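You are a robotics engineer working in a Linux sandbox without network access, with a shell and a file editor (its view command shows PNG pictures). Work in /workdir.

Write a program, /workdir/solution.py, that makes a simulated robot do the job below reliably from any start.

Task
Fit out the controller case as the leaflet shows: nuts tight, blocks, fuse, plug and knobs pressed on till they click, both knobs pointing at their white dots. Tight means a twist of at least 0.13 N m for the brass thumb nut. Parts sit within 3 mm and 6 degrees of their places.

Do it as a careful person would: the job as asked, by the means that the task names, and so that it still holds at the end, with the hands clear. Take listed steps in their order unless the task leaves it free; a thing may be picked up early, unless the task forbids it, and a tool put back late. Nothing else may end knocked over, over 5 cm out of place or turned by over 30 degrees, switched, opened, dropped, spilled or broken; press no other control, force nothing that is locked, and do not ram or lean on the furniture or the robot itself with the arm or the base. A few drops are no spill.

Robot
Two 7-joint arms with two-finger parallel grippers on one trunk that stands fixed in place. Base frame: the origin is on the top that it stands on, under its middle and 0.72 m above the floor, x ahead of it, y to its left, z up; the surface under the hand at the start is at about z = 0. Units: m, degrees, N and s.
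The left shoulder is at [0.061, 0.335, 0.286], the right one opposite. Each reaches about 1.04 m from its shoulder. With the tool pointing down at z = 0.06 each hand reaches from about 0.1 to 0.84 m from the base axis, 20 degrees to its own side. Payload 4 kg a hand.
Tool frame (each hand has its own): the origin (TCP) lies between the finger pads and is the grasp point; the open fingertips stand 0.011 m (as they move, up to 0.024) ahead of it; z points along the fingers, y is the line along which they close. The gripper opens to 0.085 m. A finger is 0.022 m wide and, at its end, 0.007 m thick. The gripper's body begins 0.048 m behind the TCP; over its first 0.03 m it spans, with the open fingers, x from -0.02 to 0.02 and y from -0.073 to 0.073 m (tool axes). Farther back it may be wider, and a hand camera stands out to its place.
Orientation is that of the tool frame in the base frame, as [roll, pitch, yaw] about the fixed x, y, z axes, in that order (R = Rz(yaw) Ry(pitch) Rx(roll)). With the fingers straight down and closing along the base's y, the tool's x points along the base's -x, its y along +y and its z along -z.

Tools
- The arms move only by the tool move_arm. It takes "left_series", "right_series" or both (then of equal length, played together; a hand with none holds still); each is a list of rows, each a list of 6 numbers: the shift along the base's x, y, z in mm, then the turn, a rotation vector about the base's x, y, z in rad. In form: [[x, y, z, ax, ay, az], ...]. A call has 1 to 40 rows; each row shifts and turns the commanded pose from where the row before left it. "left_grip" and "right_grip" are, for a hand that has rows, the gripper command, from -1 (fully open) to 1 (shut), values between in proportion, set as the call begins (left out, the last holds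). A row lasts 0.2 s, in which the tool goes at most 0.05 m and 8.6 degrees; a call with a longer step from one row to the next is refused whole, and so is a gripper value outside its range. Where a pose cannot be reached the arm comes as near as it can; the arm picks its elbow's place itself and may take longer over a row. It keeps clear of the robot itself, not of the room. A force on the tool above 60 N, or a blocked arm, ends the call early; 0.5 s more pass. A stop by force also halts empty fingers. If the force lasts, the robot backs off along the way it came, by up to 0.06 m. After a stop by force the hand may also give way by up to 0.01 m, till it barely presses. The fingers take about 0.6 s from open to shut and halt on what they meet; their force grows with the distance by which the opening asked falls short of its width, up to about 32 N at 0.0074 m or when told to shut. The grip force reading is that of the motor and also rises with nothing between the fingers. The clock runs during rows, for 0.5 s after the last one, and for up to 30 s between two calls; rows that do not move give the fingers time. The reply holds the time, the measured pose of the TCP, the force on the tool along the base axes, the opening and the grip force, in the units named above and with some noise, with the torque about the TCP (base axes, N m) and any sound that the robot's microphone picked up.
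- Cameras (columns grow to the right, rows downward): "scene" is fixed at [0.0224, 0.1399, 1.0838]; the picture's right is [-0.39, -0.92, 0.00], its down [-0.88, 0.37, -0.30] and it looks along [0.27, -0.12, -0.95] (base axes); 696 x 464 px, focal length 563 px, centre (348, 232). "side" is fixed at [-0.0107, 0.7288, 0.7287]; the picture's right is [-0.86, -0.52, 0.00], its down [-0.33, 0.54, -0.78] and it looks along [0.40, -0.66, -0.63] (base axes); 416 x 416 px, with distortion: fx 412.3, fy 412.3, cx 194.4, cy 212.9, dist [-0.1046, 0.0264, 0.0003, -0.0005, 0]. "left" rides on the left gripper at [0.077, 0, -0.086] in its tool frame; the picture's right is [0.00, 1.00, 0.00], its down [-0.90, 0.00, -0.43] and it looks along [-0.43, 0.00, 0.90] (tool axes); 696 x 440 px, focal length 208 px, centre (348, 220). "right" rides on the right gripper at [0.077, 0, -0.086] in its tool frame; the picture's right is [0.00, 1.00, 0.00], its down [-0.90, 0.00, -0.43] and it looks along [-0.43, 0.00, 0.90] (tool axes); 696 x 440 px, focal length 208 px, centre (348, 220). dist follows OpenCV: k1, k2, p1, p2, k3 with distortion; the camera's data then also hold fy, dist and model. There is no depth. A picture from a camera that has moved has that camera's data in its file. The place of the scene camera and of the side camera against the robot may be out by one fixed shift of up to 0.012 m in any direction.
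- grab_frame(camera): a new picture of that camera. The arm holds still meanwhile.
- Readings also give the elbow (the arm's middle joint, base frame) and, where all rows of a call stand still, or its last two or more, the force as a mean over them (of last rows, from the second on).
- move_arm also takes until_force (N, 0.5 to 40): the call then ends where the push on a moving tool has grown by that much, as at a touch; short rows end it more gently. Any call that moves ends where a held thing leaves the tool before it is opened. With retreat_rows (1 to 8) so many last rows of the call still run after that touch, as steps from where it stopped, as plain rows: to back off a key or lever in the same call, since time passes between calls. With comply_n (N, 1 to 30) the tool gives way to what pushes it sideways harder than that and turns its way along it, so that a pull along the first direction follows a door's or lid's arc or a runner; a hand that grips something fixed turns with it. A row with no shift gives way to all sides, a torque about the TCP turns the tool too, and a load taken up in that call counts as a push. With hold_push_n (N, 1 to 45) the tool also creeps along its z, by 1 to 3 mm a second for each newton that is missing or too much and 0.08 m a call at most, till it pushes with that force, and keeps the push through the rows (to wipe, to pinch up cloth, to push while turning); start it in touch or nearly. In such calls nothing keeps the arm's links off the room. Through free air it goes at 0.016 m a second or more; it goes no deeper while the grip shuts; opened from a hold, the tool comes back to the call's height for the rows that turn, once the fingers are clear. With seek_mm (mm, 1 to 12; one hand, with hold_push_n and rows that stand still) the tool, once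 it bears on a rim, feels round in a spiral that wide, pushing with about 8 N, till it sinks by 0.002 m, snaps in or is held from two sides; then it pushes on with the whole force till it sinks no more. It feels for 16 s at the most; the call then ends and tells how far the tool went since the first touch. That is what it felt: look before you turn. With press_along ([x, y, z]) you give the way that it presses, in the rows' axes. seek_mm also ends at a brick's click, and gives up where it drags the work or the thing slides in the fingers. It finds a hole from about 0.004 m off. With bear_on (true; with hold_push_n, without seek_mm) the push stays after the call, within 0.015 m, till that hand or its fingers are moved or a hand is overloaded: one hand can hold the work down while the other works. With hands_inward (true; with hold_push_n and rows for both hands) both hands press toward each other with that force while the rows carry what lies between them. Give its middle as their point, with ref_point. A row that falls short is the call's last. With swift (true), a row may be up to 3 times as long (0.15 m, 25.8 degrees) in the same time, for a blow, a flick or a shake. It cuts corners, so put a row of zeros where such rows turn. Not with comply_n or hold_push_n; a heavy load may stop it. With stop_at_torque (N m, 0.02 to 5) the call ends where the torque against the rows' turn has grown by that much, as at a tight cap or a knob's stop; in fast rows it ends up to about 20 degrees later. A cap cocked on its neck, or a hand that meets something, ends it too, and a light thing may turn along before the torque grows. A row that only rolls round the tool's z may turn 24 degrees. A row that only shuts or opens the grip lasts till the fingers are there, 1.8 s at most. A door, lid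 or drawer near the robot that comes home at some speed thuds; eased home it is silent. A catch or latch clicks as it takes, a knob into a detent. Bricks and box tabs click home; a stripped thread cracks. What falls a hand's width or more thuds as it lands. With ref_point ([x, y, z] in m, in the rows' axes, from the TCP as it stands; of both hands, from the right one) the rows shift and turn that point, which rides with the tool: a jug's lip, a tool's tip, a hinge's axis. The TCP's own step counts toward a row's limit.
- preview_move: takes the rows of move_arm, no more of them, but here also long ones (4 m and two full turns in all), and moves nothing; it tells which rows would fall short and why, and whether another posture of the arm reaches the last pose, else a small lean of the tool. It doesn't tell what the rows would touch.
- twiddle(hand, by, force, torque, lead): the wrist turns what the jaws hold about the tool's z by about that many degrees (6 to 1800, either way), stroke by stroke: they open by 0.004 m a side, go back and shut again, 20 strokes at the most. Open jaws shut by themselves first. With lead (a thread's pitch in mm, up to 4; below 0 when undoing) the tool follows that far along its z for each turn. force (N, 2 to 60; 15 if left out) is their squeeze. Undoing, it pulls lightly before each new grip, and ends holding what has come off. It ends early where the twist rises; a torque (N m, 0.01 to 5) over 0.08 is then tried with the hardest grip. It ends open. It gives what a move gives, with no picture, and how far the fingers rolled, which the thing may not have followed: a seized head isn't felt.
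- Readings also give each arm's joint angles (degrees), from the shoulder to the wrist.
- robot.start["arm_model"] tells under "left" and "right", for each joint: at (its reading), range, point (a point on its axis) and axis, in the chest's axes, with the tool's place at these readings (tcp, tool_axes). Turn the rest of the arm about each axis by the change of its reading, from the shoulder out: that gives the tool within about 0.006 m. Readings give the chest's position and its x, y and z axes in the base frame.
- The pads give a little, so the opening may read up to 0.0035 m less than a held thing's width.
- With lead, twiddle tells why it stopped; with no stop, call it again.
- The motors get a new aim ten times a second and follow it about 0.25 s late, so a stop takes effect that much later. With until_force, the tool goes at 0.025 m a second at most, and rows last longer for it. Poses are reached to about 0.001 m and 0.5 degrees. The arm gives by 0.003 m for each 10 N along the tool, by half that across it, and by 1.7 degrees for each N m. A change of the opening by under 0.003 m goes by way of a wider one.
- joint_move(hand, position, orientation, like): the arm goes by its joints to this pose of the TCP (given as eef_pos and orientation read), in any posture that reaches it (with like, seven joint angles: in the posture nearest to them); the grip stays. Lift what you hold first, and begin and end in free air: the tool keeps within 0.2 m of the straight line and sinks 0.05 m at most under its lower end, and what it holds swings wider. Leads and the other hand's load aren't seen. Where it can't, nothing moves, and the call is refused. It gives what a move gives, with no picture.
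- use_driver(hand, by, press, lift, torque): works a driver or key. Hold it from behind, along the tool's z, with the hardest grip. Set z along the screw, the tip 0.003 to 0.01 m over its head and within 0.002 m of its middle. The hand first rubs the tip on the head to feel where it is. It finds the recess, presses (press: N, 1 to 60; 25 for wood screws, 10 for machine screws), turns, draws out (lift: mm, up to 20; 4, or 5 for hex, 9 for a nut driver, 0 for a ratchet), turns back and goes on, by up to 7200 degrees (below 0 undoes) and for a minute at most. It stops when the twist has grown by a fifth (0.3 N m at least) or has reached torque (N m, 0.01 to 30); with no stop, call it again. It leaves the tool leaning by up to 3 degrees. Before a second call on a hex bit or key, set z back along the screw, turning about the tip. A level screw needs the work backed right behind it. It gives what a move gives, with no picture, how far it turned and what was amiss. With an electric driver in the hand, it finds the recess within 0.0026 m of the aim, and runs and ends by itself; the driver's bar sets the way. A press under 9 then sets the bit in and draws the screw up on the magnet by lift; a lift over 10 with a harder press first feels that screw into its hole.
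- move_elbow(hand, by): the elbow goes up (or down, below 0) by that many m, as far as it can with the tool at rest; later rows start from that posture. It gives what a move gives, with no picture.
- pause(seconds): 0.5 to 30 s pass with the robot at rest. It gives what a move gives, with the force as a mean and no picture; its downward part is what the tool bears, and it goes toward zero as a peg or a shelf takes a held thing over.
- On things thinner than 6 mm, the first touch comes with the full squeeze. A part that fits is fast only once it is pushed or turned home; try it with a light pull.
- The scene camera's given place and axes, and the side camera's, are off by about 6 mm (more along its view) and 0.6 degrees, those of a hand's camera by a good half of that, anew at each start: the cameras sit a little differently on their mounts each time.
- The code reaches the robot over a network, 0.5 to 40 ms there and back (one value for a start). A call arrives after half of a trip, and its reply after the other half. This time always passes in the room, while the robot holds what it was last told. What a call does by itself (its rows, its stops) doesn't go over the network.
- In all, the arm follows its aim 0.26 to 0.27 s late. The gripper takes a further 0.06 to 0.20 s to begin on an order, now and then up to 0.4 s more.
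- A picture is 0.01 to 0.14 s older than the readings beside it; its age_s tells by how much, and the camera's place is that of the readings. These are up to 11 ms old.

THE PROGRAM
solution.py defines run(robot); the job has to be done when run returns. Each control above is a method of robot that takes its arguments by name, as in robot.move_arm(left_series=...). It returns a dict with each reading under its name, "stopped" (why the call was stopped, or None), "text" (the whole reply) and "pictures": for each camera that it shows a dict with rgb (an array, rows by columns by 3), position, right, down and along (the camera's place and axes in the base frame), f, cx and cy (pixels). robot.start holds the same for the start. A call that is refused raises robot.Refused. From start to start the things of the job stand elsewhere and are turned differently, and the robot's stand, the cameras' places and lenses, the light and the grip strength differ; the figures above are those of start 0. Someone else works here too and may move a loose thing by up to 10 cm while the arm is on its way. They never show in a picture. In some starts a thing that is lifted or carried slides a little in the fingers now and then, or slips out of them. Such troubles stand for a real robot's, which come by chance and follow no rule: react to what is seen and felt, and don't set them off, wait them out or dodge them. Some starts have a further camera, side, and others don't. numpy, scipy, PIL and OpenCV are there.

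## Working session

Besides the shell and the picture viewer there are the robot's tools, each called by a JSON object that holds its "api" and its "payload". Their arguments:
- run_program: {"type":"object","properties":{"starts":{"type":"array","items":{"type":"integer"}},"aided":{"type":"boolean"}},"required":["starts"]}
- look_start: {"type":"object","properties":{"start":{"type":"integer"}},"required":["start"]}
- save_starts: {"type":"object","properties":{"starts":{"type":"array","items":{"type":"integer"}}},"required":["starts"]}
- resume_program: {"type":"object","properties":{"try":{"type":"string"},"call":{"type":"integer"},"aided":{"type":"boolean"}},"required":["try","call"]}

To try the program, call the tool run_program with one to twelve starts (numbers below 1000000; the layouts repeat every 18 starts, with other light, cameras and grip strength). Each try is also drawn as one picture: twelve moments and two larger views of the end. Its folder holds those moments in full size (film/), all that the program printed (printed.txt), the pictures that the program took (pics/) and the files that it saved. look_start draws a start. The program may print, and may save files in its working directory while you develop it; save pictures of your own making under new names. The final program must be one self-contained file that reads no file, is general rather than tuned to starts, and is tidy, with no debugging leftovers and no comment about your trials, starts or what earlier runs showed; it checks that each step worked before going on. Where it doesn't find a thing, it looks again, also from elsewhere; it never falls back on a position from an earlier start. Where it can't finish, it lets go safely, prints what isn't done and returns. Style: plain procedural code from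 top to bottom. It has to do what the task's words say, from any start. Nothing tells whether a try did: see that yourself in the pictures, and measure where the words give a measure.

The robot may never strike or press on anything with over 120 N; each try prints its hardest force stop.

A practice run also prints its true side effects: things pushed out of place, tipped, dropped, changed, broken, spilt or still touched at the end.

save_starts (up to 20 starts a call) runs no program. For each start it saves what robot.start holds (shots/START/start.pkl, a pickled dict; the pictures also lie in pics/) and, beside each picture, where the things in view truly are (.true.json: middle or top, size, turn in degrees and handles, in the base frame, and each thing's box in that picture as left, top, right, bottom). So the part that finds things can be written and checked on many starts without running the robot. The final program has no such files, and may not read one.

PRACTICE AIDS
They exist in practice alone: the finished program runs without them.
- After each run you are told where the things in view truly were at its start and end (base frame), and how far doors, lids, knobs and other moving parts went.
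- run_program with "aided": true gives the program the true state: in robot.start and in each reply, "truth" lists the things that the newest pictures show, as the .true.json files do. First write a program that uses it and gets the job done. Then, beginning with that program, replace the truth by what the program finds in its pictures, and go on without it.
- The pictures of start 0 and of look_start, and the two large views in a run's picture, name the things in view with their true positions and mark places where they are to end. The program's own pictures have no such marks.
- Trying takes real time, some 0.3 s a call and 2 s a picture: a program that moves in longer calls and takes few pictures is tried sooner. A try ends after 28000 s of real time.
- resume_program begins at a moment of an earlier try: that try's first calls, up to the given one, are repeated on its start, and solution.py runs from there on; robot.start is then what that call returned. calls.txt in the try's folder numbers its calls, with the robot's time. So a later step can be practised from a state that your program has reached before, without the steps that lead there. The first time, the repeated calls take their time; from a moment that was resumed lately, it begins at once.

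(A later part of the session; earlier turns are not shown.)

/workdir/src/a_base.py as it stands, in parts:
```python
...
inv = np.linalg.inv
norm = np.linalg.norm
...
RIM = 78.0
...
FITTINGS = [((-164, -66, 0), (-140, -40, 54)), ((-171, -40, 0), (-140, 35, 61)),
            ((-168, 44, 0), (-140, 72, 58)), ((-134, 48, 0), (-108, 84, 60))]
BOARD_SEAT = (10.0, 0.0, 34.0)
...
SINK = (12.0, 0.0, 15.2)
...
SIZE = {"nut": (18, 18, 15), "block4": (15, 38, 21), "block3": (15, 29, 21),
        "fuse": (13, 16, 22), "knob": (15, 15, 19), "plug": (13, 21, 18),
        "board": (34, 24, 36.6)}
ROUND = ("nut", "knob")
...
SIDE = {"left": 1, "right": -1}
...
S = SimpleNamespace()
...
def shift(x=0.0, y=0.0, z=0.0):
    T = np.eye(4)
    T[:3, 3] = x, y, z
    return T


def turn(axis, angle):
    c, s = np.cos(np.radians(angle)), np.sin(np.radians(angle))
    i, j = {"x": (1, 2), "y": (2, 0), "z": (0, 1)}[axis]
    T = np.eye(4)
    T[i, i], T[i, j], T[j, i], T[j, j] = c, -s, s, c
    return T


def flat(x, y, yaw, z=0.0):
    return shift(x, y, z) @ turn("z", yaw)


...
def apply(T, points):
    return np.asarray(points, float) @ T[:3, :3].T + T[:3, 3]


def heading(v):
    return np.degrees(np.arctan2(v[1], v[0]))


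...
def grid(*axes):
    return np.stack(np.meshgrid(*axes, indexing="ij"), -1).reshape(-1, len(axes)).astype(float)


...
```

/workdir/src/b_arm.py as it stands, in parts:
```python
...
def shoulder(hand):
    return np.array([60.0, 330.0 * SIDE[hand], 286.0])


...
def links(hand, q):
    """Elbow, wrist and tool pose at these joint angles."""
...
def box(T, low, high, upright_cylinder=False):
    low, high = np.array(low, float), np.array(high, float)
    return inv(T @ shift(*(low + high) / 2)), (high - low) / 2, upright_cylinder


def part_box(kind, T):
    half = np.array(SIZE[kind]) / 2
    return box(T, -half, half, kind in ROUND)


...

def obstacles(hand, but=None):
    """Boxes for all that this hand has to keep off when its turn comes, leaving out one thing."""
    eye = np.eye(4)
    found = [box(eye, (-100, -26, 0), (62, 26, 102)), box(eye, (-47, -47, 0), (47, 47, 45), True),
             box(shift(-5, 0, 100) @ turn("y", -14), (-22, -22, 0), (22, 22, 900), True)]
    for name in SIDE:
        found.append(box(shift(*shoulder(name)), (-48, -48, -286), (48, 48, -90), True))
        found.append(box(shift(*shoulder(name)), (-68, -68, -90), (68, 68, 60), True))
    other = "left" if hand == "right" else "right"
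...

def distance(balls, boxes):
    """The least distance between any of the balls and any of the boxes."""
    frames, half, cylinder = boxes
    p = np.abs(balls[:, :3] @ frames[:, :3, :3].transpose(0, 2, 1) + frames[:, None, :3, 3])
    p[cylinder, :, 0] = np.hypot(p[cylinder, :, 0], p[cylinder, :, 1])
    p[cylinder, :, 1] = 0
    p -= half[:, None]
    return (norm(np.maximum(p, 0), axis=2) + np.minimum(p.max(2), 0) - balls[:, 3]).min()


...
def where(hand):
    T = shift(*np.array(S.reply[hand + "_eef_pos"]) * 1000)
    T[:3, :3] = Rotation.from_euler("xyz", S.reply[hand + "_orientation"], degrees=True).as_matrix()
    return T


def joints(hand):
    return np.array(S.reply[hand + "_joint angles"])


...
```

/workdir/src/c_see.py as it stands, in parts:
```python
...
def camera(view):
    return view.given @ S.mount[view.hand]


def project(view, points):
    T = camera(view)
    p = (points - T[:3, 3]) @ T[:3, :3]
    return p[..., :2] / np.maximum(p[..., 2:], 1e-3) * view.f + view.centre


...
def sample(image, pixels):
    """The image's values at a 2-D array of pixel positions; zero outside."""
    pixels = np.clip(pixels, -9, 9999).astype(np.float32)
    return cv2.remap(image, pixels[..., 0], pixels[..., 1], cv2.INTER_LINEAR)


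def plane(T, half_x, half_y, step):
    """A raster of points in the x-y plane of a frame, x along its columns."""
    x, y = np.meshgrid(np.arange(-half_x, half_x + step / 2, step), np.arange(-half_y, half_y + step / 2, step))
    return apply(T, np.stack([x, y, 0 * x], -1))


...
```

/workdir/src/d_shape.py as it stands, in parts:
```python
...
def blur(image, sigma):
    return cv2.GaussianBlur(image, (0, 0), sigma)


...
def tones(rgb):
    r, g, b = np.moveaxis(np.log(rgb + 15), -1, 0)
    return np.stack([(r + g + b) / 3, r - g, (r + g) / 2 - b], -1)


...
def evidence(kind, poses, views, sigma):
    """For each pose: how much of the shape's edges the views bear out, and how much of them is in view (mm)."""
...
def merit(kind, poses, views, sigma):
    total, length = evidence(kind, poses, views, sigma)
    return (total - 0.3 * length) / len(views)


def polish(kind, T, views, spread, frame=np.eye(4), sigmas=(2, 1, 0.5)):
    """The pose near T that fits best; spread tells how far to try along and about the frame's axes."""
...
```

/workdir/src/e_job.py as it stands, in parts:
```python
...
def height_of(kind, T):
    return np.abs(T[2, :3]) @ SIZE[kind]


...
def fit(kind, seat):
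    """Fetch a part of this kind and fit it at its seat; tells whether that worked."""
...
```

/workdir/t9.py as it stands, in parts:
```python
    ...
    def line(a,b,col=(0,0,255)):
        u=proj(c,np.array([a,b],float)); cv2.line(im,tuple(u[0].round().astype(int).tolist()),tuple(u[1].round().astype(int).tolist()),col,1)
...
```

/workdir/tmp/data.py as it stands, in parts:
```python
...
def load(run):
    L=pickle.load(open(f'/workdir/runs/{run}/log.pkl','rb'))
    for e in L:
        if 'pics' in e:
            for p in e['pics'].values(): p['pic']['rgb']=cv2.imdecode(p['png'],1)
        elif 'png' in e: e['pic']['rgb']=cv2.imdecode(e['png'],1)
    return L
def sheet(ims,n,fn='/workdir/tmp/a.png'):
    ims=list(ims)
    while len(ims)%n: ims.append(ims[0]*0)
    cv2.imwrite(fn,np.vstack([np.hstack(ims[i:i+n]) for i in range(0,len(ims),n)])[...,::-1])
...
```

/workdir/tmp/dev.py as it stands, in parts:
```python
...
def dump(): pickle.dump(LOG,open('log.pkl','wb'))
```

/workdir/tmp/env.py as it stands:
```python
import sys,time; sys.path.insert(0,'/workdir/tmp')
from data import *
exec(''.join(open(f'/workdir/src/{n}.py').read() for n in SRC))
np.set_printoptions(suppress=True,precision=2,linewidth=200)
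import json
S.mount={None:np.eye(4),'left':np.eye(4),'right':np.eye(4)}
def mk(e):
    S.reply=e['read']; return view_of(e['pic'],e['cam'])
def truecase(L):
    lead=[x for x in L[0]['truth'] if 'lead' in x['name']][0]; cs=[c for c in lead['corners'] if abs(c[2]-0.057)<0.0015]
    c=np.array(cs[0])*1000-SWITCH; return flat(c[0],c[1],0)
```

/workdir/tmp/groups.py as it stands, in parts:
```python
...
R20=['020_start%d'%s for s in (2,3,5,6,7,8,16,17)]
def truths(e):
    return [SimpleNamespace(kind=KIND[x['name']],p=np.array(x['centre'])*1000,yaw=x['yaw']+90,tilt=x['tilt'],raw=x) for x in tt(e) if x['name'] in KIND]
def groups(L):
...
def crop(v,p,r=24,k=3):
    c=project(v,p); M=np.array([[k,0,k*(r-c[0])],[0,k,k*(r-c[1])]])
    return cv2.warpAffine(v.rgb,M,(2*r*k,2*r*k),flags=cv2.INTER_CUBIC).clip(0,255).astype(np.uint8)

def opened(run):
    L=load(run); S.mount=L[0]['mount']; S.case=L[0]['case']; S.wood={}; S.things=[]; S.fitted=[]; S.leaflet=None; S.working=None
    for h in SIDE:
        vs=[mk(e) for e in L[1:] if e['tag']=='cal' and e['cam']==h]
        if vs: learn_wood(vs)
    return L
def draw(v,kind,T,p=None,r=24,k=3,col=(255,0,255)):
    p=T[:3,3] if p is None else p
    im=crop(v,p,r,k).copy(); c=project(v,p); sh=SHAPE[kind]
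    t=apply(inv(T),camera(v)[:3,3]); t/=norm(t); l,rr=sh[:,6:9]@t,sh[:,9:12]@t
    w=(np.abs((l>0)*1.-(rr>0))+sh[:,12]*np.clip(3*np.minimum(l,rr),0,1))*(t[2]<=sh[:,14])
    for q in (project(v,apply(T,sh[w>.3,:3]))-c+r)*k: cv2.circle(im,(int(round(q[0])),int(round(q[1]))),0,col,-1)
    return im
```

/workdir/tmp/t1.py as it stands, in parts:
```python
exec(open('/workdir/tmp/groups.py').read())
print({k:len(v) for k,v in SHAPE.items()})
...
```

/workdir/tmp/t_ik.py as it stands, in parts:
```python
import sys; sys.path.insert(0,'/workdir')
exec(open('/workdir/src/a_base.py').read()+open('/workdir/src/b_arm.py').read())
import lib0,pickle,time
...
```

View /workdir/tmp/a.png

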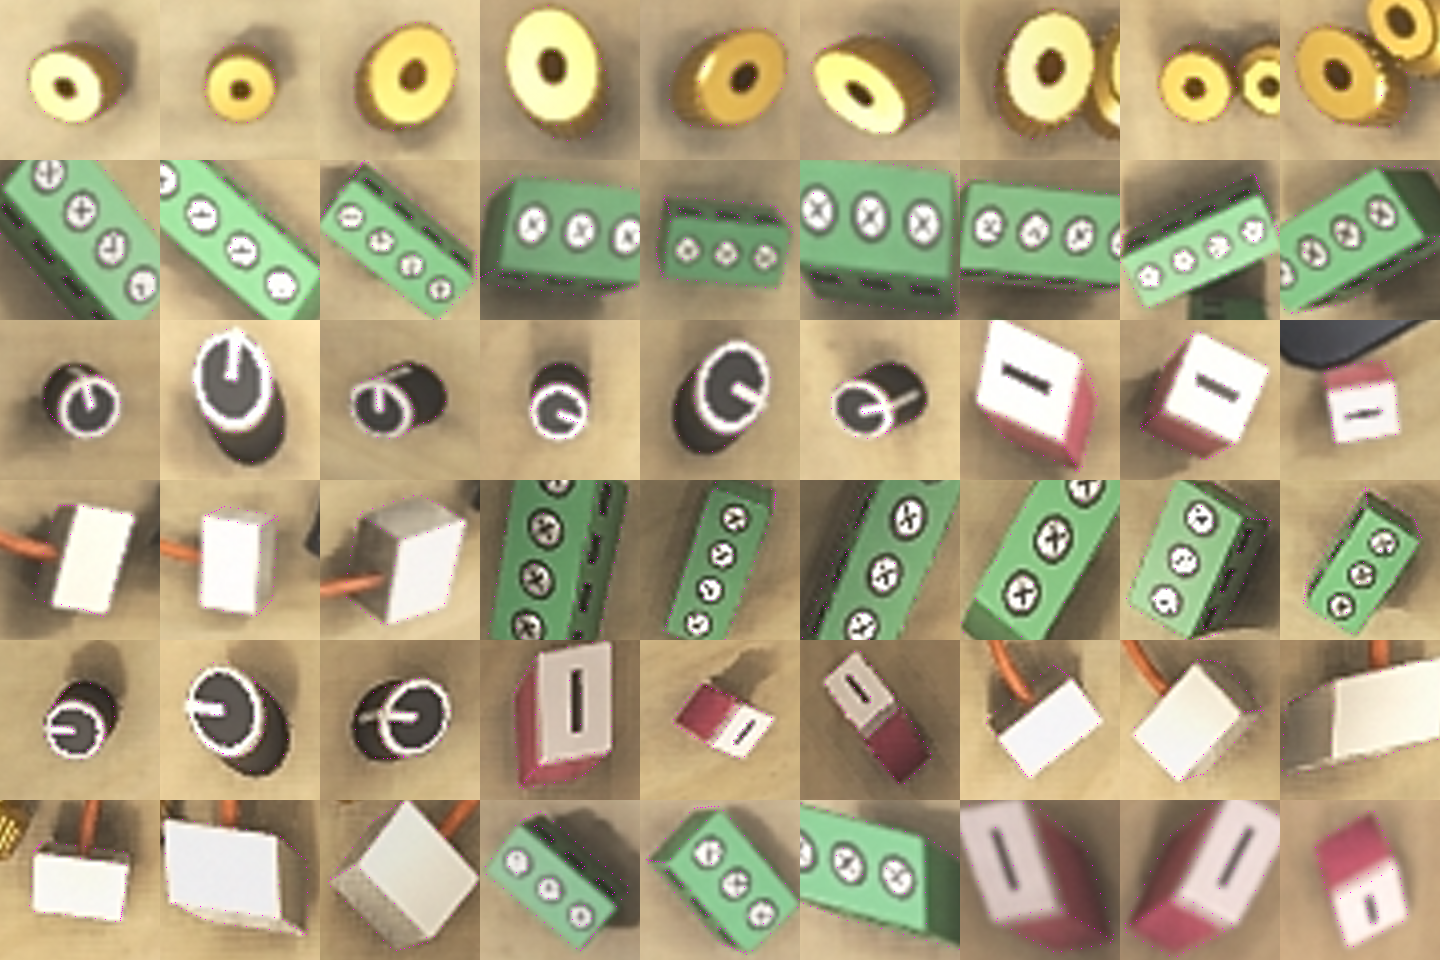

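```bash
cd /workdir && cat > src/d_think.py <<'E'


# ---------------------------------------------------------------- recognising things

def in_case(points, margin=0):
    return (np.abs(apply(inv(S.case), points)[..., :2]) < np.add((136.5, 87), margin)).all(-1)


def floor_at(points):
    """The height of what lies under these points: the bench, or the board once it is in the case."""
    return np.where(in_case(points), BOARD_SEAT[2] if S.fitted else 4, 0)


def shows(view, points):
    """Whether neither the fingers nor the case's walls hide these points."""
    eye, clear = camera(view)[:3, 3], sample(view.free, project(view, points)) > 0.99
    for z in (RIM, 55, 32):
        share = np.clip((z - points[..., 2:]) / (eye[2] - points[..., 2:]), 0, 1)
        clear &= in_case(points + share * (eye - points)) == in_case(points)
    return clear


def painted(views, points, names):
    """For each list of colours, the share of the views that show one of them at each point."""
    seen = [shows(view, points) for view in views]
    return [sum(clear * sample(sum(hue(view, name) for name in paint), project(view, points))
                for view, clear in zip(views, seen)) / np.maximum(sum(seen), 1).astype(np.float32) for paint in names]


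def blobs(views, centre, reach, kinds):
    """Places on the bench, or in the case, with a patch of a kind's paint: strength, kind and point."""
    points = plane(shift(*centre[:2]), reach, reach, 3)
    points[..., 2] = floor_at(points) + 9
    free = in_case(points, -8) == in_case(points, 7)
    for frame, half, _ in zip(*fixtures()):
        free &= (np.abs(apply(frame, points)) > half + 3).any(-1)
    found = []
    for kind, share in zip(kinds, painted(views, points, [PAINT[kind] for kind in kinds])):
        strength = (blur(share * free, 1.7) - 1.2 * blur(share * free, 7)) * free
        peaks = (strength == cv2.dilate(strength, np.ones((7, 7)))) & (strength > 0.1)
        found += [(value, kind, p) for value, p in zip(strength[peaks], points[peaks])]
    return sorted(found, key=lambda blob: -blob[0])


def postures(kind):
    """The ways in which a part can rest, each as a list of poses on a floor at zero."""
    if kind in ROUND:
        ways = [(np.eye(4), 360 if kind == "knob" else 1), (turn("x", 180), 1), (turn("y", 90), 360)]
    else:
        ways = [(np.eye(4), 180), (turn("x", 180), 180), (turn("y", 90), 360), (turn("x", 90), 360)]
    if kind == "plug":
        ways += [(turn(axis, 45), 360) for axis in "xy"]
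    return [np.array([flat(0, 0, yaw, height_of(kind, R) / 2) @ R for yaw in range(0, span, 12)]) for R, span in ways]


def rated(kind, T, views):
    total, length = evidence(kind, T[None], views, 0.5)
    return SimpleNamespace(kind=kind, T=T, merit=merit(kind, T[None], views, 0.5)[0],
                           quality=total[0] / max(length[0], 30 * len(views)))


def fit_shape(kind, p, views):
    """The best-fitting pose of a part of this kind near a point: at rest on the floor, or else leaning."""
    offsets = np.array([shift(*p[:2] + d, floor_at(p)) for d in grid((-3, 0, 3), (-3, 0, 3))])
    starts = []
    for poses in postures(kind):
        poses = (offsets[:, None] @ poses).reshape(-1, 4, 4)
        scores = merit(kind, poses, views, 2)
        starts.append((scores.max(), poses[scores.argmax()]))
    starts = [T for _, T in sorted(starts, key=lambda start: -start[0])[:3]]
    fits = [rated(kind, polish(kind, T, views, (2, 2, 0, 0, 0, 6)), views) for T in starts]
    best = max(fits, key=lambda fit: fit.merit)
    if best.quality < 1.2 or kind == "plug":
        leaning = max((rated(kind, polish(kind, fit.T, views, (3, 3, 5, 15, 15, 10)), views) for fit in fits),
                      key=lambda fit: fit.merit)
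        if leaning.merit > 1.15 * best.merit + 10:
            return leaning
    return best


def recognise(views, centre, wanted):
    """The loose parts near a point: all kinds close by, and the wanted kind farther out too."""
    found = []
    for _, kind, p in blobs(views, centre, 135, list(PAINT)[:6])[:30]:
        if (kind == wanted or norm((p - centre)[:2]) < 75 and not in_case(p)) and all(
                norm((p - other.T[:3, 3])[:2]) > 9 or other.quality < 1.1 or PAINT[other.kind] == PAINT[kind]
                for other in found):
            found.append(fit_shape(kind, p, views))
    things = []
    for thing in sorted(found, key=lambda thing: -thing.merit):
        if thing.quality > 0.0 and all(norm((thing.T - other.T)[:2, 3]) > 12 for other in things):
            things.append(thing)
    return things
E
python - <<'E'
s=open('/workdir/src/b_arm.py').read()
old=s[s.index('def obstacles(hand'):s.index('def distance(')]
new='''def fixtures(more=()):
    """Boxes for the robot's stand, the case, the leaflet, the walls and what is fitted."""
    eye = np.eye(4)
    found = [box(eye, (-100, -26, 0), (62, 26, 102)), box(eye, (-47, -47, 0), (47, 47, 45), True),
             box(shift(-5, 0, 100) @ turn("y", -14), (-22, -22, 0), (22, 22, 900), True)]
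    for name in SIDE:
        found.append(box(shift(*shoulder(name)), (-48, -48, -286), (48, 48, -90), True))
        found.append(box(shift(*shoulder(name)), (-68, -68, -90), (68, 68, 60), True))
    if S.case is not None:
        for s in (-1, 1):
            found.append(box(S.case @ shift(y=87 * s), (-134, -3, 0), (134, 3, RIM)))
            found.append(box(S.case @ shift(x=136.5 * s), (-3, -85, 0), (3, 85, RIM)))
            fence = max(680 + 120 * s, max(s * apply(inv(S.case), shoulder(name))[1] for name in SIDE) + 220)
            found.append(box(S.case @ shift(y=s * (fence + 300)), (-2000, -300, 0), (2000, 300, 2000)))
        found.append(box(S.case, (450, -2000, 0), (900, 2000, 2000)))
        found += [box(S.case, low, high) for low, high in FITTINGS]
        leaflet, half = (S.case @ shift(150), 320) if S.leaflet is None else (S.leaflet, 212)
        found.append(box(leaflet @ turn("y", 27), (0, -half, -20), (150, half, 300)))
    found += [piece for thing in S.fitted for piece in thing_boxes(thing)]
    return [np.array(column) for column in zip(*found, *more)]


def obstacles(hand, but=None):
    """Boxes for all that this hand has to keep off when its turn comes, leaving out one thing."""
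    found = [piece for thing in S.things if thing is not but for piece in thing_boxes(thing)]
    other = "left" if hand == "right" else "right"
    elbow, wrist, tool = links(other, S.rest[other] if other == S.working else joints(other))
    for a, b, r in ((shoulder(other), elbow, 65), (elbow, wrist, 60), (wrist, tool[:3, 3], 95)):
        along = flat(*a[:2], heading(b - a), a[2]) @ turn("y", heading(((b - a)[2], norm((b - a)[:2]))))
        found.append(box(along, (-r, -r, -50), (r, r, norm(b - a) + 30), True))
    return fixtures(found)


'''
s=s.replace(old,new)
s=s.replace('''def part_box(kind, T):
    half = np.array(SIZE[kind]) / 2
    return box(T, -half, half, kind in ROUND)
''','''def thing_boxes(thing):
    half = np.array(SIZE[thing.kind]) / 2
    found = [box(thing.T, -half, half, thing.kind in ROUND)]
    if thing.kind == "board":
        B = thing.T @ inv(shift(*SINK))
        found += [box(B, (-102, -78, -30), (102, 78, 1)), box(B, (-1, 30, 0), (23, 69, 33))]
    return found
''')
open('/workdir/src/b_arm.py','w').write(s)
E
cat >> tmp/groups.py <<'E'
def scene(L,i):
    """state at log entry i"""
    lf=[x for e in L for x in (tt(e) if 'truth' in e and e['truth'] is not None else []) if 'leaflet' in x['name']][0]
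    S.leaflet=flat(lf['centre'][0]*1000,lf['centre'][1]*1000,lf['yaw']+90)@shift(-96.5)
    S.fitted=[SimpleNamespace(kind='board',T=S.case@shift(*BOARD_SEAT)@shift(*SINK))] if any(e['tag']=='board' for e in L[:i]) else []
def tilt_of(T): return np.degrees(np.arccos(np.clip(T[2,2],-1,1)))
E
cat > tmp/t2.py <<'E'
exec(open('/workdir/tmp/groups.py').read())
from multiprocessing import Pool
cv2.setNumThreads(1)
def one(run):
    L=opened(run); out=[]
    for g,kind,t,es in groups(L)[::int(sys.argv[1])]:
        if len(es)<3 or kind=='board': continue
        scene(L,g); vs=[mk(e) for e in es]; t0=time.time()
        things=recognise(vs,es[0]['target'],kind); dt=time.time()-t0
        tr=[]
        for e in es: tr+=[x for x in truths(e) if x.kind!='board' and not any(norm(x.p-o.p)<3 for o in tr)]
        for x in things:
            m=min(tr,key=lambda o:norm(o.p-x.T[:3,3])); ok=m.kind==x.kind and norm(m.p-x.T[:3,3])<3.5 and abs(m.tilt-tilt_of(x.T))<12
            out.append(dict(run=run,g=g,x=x,m=m,ok=ok,real=norm(m.p-x.T[:3,3])<12,main=norm(m.p-t.p)<1 and norm(t.p-es[0]['target'])<45,dt=dt,ims=[draw(v,x.kind,x.T,r=24,k=3) for v in vs]))
        if not any(norm(x.T[:3,3]-t.p)<12 for x in things): out.append(dict(run=run,g=g,x=None,m=t,off=norm(t.p-es[0]['target']),ims=[crop(v,t.p,24,3) for v in vs]))
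    return out
if __name__=='__main__':
    with Pool(2) as p: out=sum(p.map(one,R20,1),[])
    pickle.dump(out,open('tmp/rec.pkl','wb'))
E
cat > tmp/t2s.py <<'E'
exec(open('/workdir/tmp/groups.py').read())
out=pickle.load(open('tmp/rec.pkl','rb')); F=[o for o in out if o['x'] is not None]
print('time',np.percentile([o['dt'] for o in F],[50,90,100]))
for k in SIZE:
    if k=='board': continue
    q=lambda f:(lambda a:(len(a),np.percentile(a,[0,10,50,90,100]).round(2).tolist() if a else None))([o['x'].quality for o in F if o['x'].kind==k and f(o)])
    print(k,'\n  ok main',q(lambda o:o['ok'] and o['main']),'ok other',q(lambda o:o['ok'] and not o['main']),'\n  wrong main',q(lambda o:o['real'] and not o['ok'] and o['main']),'wrong other',q(lambda o:o['real'] and not o['ok'] and not o['main']),'\n  ghost',q(lambda o:not o['real']))
mode=sys.argv[1]; ims=[]
sel=[o for o in out if o['x'] is None or (o['real'] and not o['ok'] and o['main'])] if mode=='main' else sorted([o for o in F if not o['ok'] and not (o['real'] and o['main'])],key=lambda o:-o['x'].quality)
for o in sel[:27]:
    r=[i.copy() for i in o['ims']]; m=o['m']; x=o['x']
    cv2.putText(r[0],f"{o['run'][9:]}/{o['g']} {m.kind} t{m.tilt:.0f} z{m.p[2]:.0f}",(2,12),0,0.4,(255,0,0))
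    cv2.putText(r[1],f"{x.kind} t{tilt_of(x.T):.0f} q{x.quality:.2f} d{norm(x.T[:3,3]-m.p):.0f}" if x else f"missed off{o['off']:.0f}",(2,12),0,0.4,(255,0,0)); ims+=r
print(len(sel)); sheet(ims,9)
E
export OMP_NUM_THREADS=1 OPENBLAS_NUM_THREADS=1; time python tmp/t2.py 2 && python tmp/t2s.py main
```

```text
time [1.86 2.97 3.47]
nut 
  ok main (21, [0.82, 1.16, 1.52, 1.71, 1.82]) ok other (60, [0.67, 0.81, 1.37, 1.71, 1.96]) 
  wrong main (7, [0.54, 0.66, 0.88, 1.0, 1.05]) wrong other (11, [0.74, 0.75, 0.78, 0.94, 1.26]) 
  ghost (0, None)
block4 
  ok main (20, [1.21, 1.27, 1.49, 1.58, 1.61]) ok other (32, [0.84, 1.24, 1.45, 1.55, 1.77]) 
  wrong main (1, [0.86, 0.86, 0.86, 0.86, 0.86]) wrong other (15, [0.45, 0.69, 0.96, 1.11, 1.16]) 
  ghost (27, [0.18, 0.31, 0.49, 0.58, 0.68])
block3 
  ok main (11, [1.3, 1.33, 1.43, 1.47, 1.48]) ok other (19, [1.23, 1.31, 1.42, 1.57, 1.62]) 
  wrong main (1, [1.3, 1.3, 1.3, 1.3, 1.3]) wrong other (15, [1.07, 1.14, 1.24, 1.33, 1.34]) 
  ghost (13, [0.35, 0.41, 0.56, 0.68, 1.39])
fuse 
  ok main (4, [1.11, 1.19, 1.43, 1.49, 1.49]) ok other (4, [1.19, 1.23, 1.34, 1.39, 1.41]) 
  wrong main (2, [1.02, 1.02, 1.05, 1.08, 1.09]) wrong other (4, [0.61, 0.64, 0.94, 1.24, 1.27]) 
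  ghost (50, [0.17, 0.26, 0.46, 0.76, 0.88])
knob 
  ok main (20, [0.84, 0.99, 1.29, 1.49, 1.51]) ok other (33, [0.43, 0.99, 1.39, 1.53, 1.55]) 
  wrong main (0, None) wrong other (15, [0.58, 0.59, 0.84, 1.06, 1.33]) 
  ghost (156, [0.01, 0.2, 0.41, 0.74, 1.08])
plug 
  ok main (10, [1.02, 1.14, 1.26, 1.36, 1.36]) ok other (14, [1.1, 1.17, 1.34, 1.46, 1.58]) 
  wrong main (0, None) wrong other (8, [0.38, 0.44, 0.7, 0.77, 0.79]) 
  ghost (71, [0.04, 0.21, 0.41, 0.97, 1.37])
16
real	2m7.023s
user	3m46.056s
sys	0m8.607s
```

View /workdir/tmp/a.png

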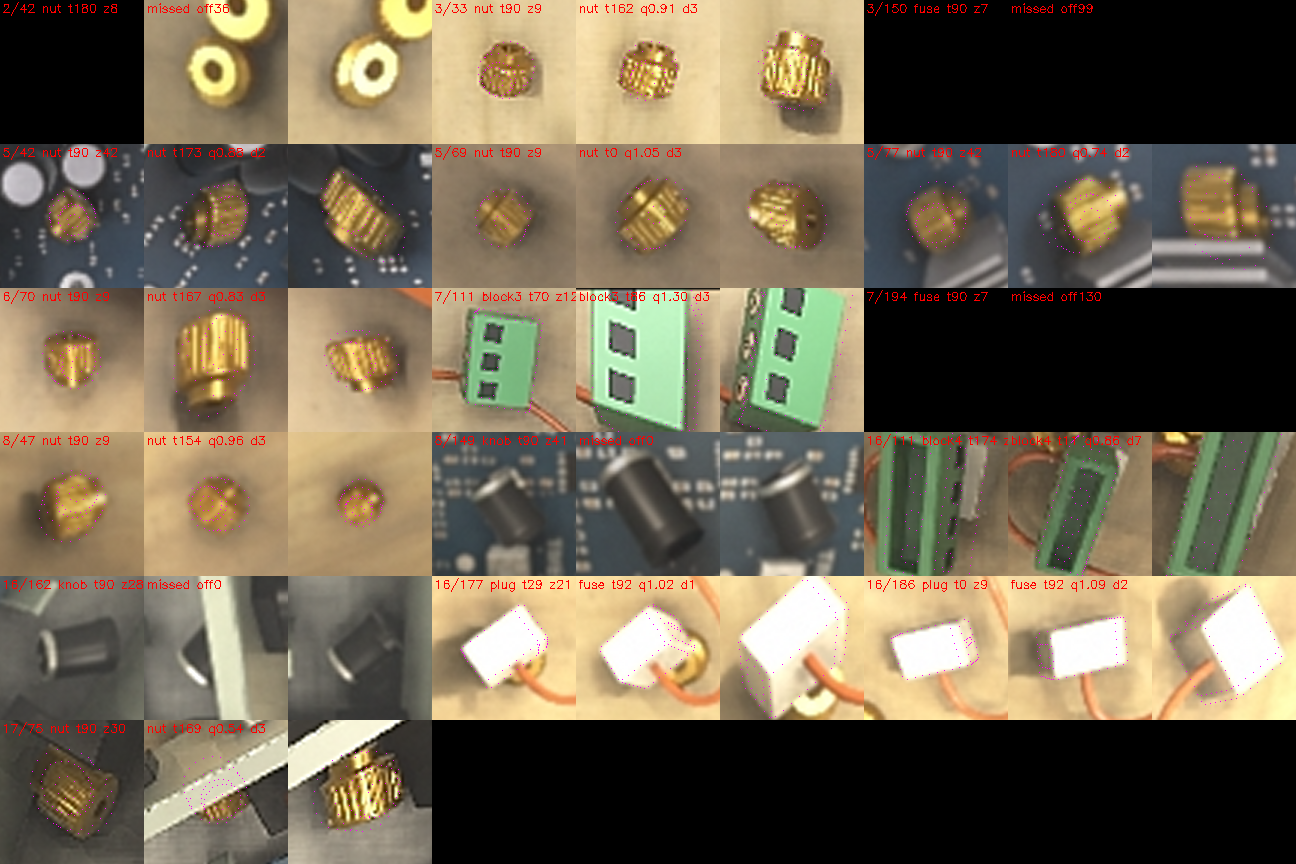

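```bash
cd /workdir && python tmp/t2s.py ghost | tail -1
```

```text
385
```

View /workdir/tmp/a.png

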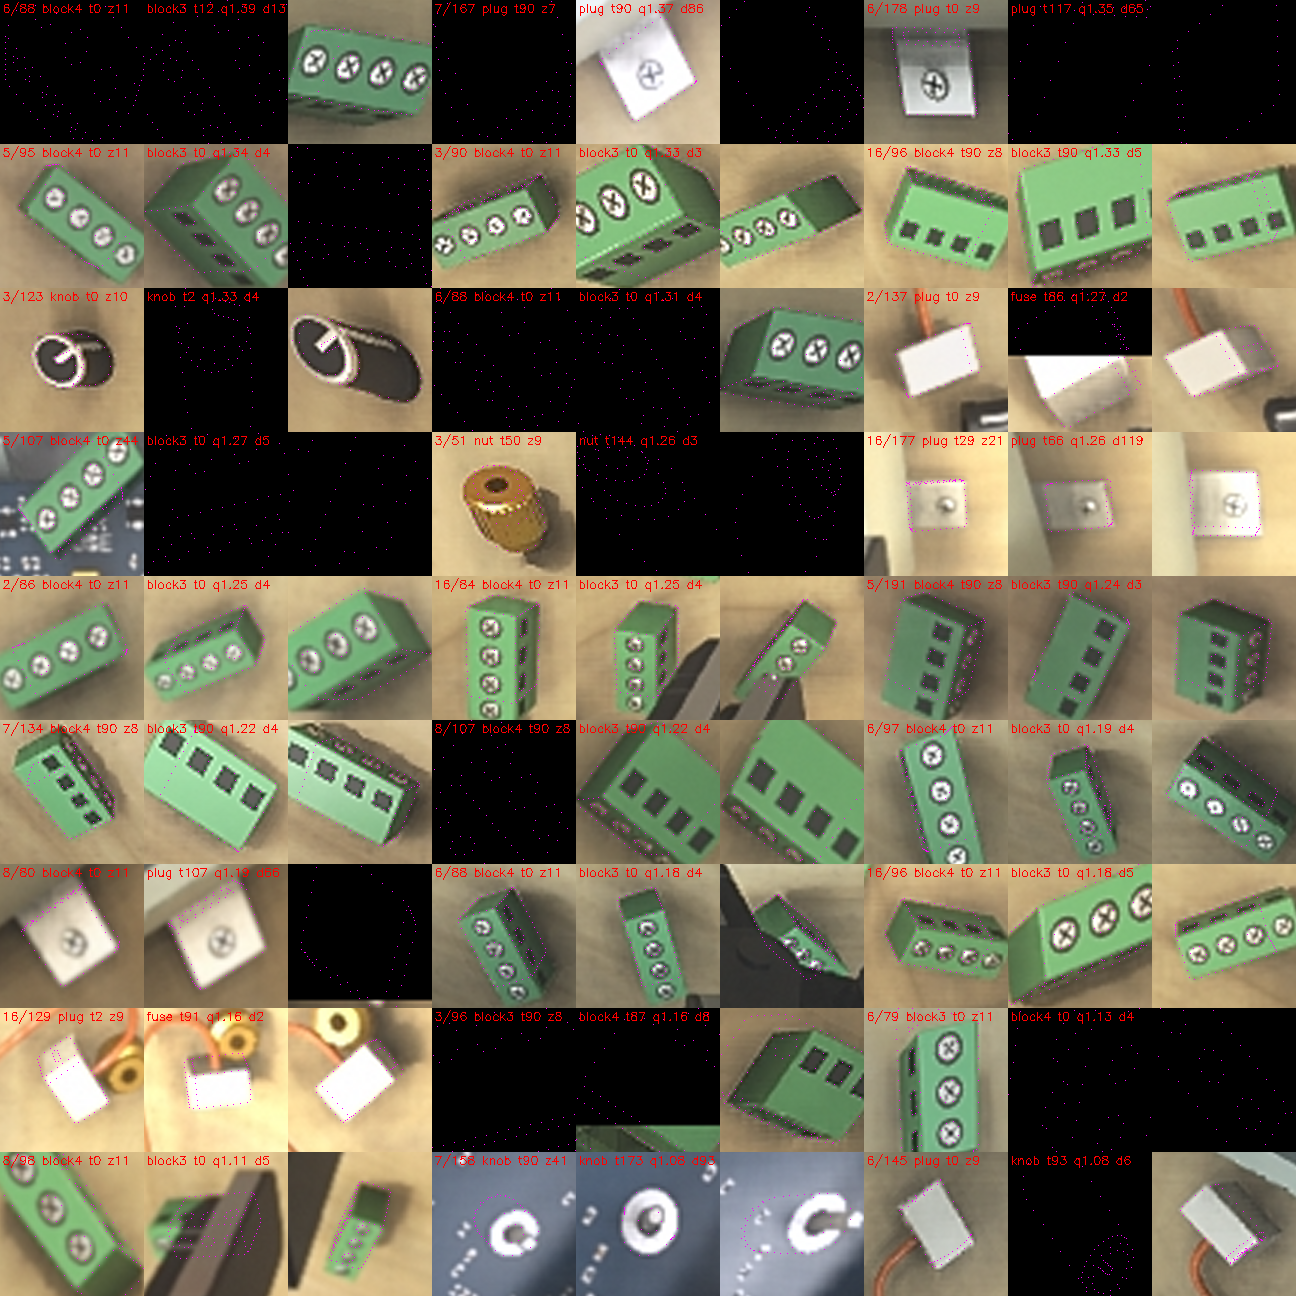

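```bash
cd /workdir && cat > tmp/t3.py <<'E'
exec(open('/workdir/tmp/groups.py').read())
ims=[]
pal=np.array([[200,170,120],[0,200,0],[255,0,160],[255,230,0],[128,128,128],[0,60,255],[255,90,0]],float)
for run,g in (('8',149),('7',158),('6',136),('16',141),('5',191),('3',129)):
    L=opened('020_start'+run); scene(L,g); es=[e for e in L if e.get('group')==g]; vs=[mk(e) for e in es]
    for v in vs[:2]:
        hue(v,'wood'); im=np.einsum('kij,kc->ijc',np.array(list(v.hues.values())),pal)
        l=tones(v.rgb)[...,0]; im*=(1+(np.array(v.hues['grey'])*np.clip((l-S.wood[v.hand][0]+.3)*1.5,-.9,.9)))[...,None]
        p=es[0]['target']; ims.append(crop(v,p,80,2)); r=v.rgb; v.rgb=im.astype(np.float32); ims.append(crop(v,p,80,2)); v.rgb=r
sheet([cv2.resize(i,(240,240)) for i in ims],6)
E
python tmp/t3.py
```

```text
(no output)
```

View /workdir/tmp/a.png

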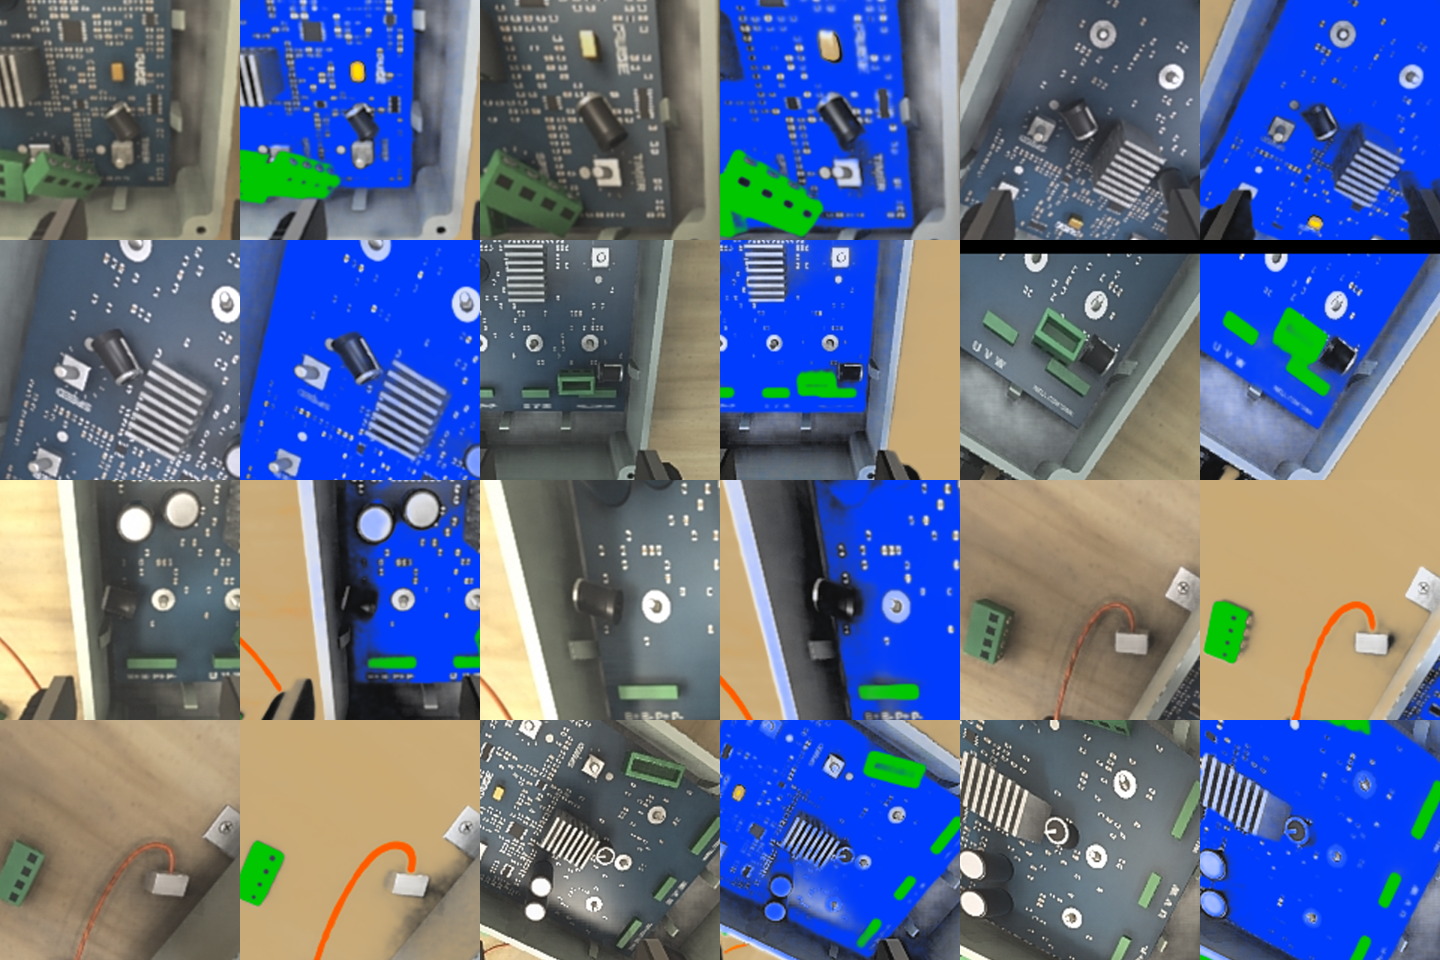

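```bash
cd /workdir && cat >> tmp/groups.py <<'E'
def draw(v,kind,T,p=None,r=24,k=3,col=(255,0,255)):
    p=T[:3,3] if p is None else p
    im=crop(v,p,r,k).copy(); c=project(v,p); sh=SHAPE[kind]
    t=apply(inv(T),camera(v)[:3,3]); t/=norm(t); l,rr=sh[:,6:9]@t,sh[:,9:12]@t
    w=(np.abs((l>0)*1.-(rr>0))+sh[:,12]*np.clip(3*np.minimum(l,rr),0,1))*(t[2]<=sh[:,14])
    for s in sh[w>.3]:
        a,b=((project(v,apply(T,[s[:3]-s[3:6]/4,s[:3]+s[3:6]/4]))-c+r)*k).round().astype(int).clip(-999,9999)
        cv2.line(im,tuple(map(int,a)),tuple(map(int,b)),col,1)
    return im
E
cat > tmp/t4.py <<'E'
exec(open('/workdir/tmp/groups.py').read())
ims=[]
for run,g in (('2',64),('3',33),('6',46),('7',36),('7',81),('3',39),('3',141),('2',137),('3',117),('3',57)):
    L=opened('020_start'+run); scene(L,g); _,kind,t,es=[x for x in groups(L) if x[0]==g][0]; vs=[mk(e) for e in es]
    P=postures(kind)[{0:0,180:1,90:2}[int(round(t.tilt/90)*90)]]; P=shift(*t.p[:2])@P
    T=polish(kind,P[merit(kind,P,vs,2).argmax()],vs,(1.5,1.5,0.5,0,0,6)); r=rated(kind,T,vs); print(run,g,kind,T[:3,3]-t.p,r.merit,r.quality)
    ims+=[draw(v,kind,T,r=17,k=7,col=(0,0,255)) for v in vs]
sheet(ims,6)
E
python tmp/t4.py
```

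```text
2 64 nut [-0.95  0.24  1.13] 77.29670364871838 0.947950439383484
3 33 nut [-0.09  0.45  1.19] 59.44478610679411 0.8911776578255239
6 46 nut [-0.72 -1.32 -0.  ] 96.72736670841395 1.153930240604333
7 36 nut [0.42 0.33 0.57] 101.86636763251363 1.0552801459925893
7 81 nut [ 0.09 -0.04  0.59] 36.572847406055836 0.6227370717216736
3 39 nut [-0.21  0.47  0.45] 155.03956453232794 1.336827731457194
3 141 knob [0.7  0.46 0.  ] 90.50894465640552 1.129910213374132
2 137 knob [-0.14  0.34  0.5 ] 114.2940036046711 1.2779022874400254
3 117 knob [ 0.75 -0.05 -0.36] 157.8703702110206 1.4839638053470514
3 57 nut [-0.38  1.14 -0.02] 131.86052325540757 1.6193997688782409
```

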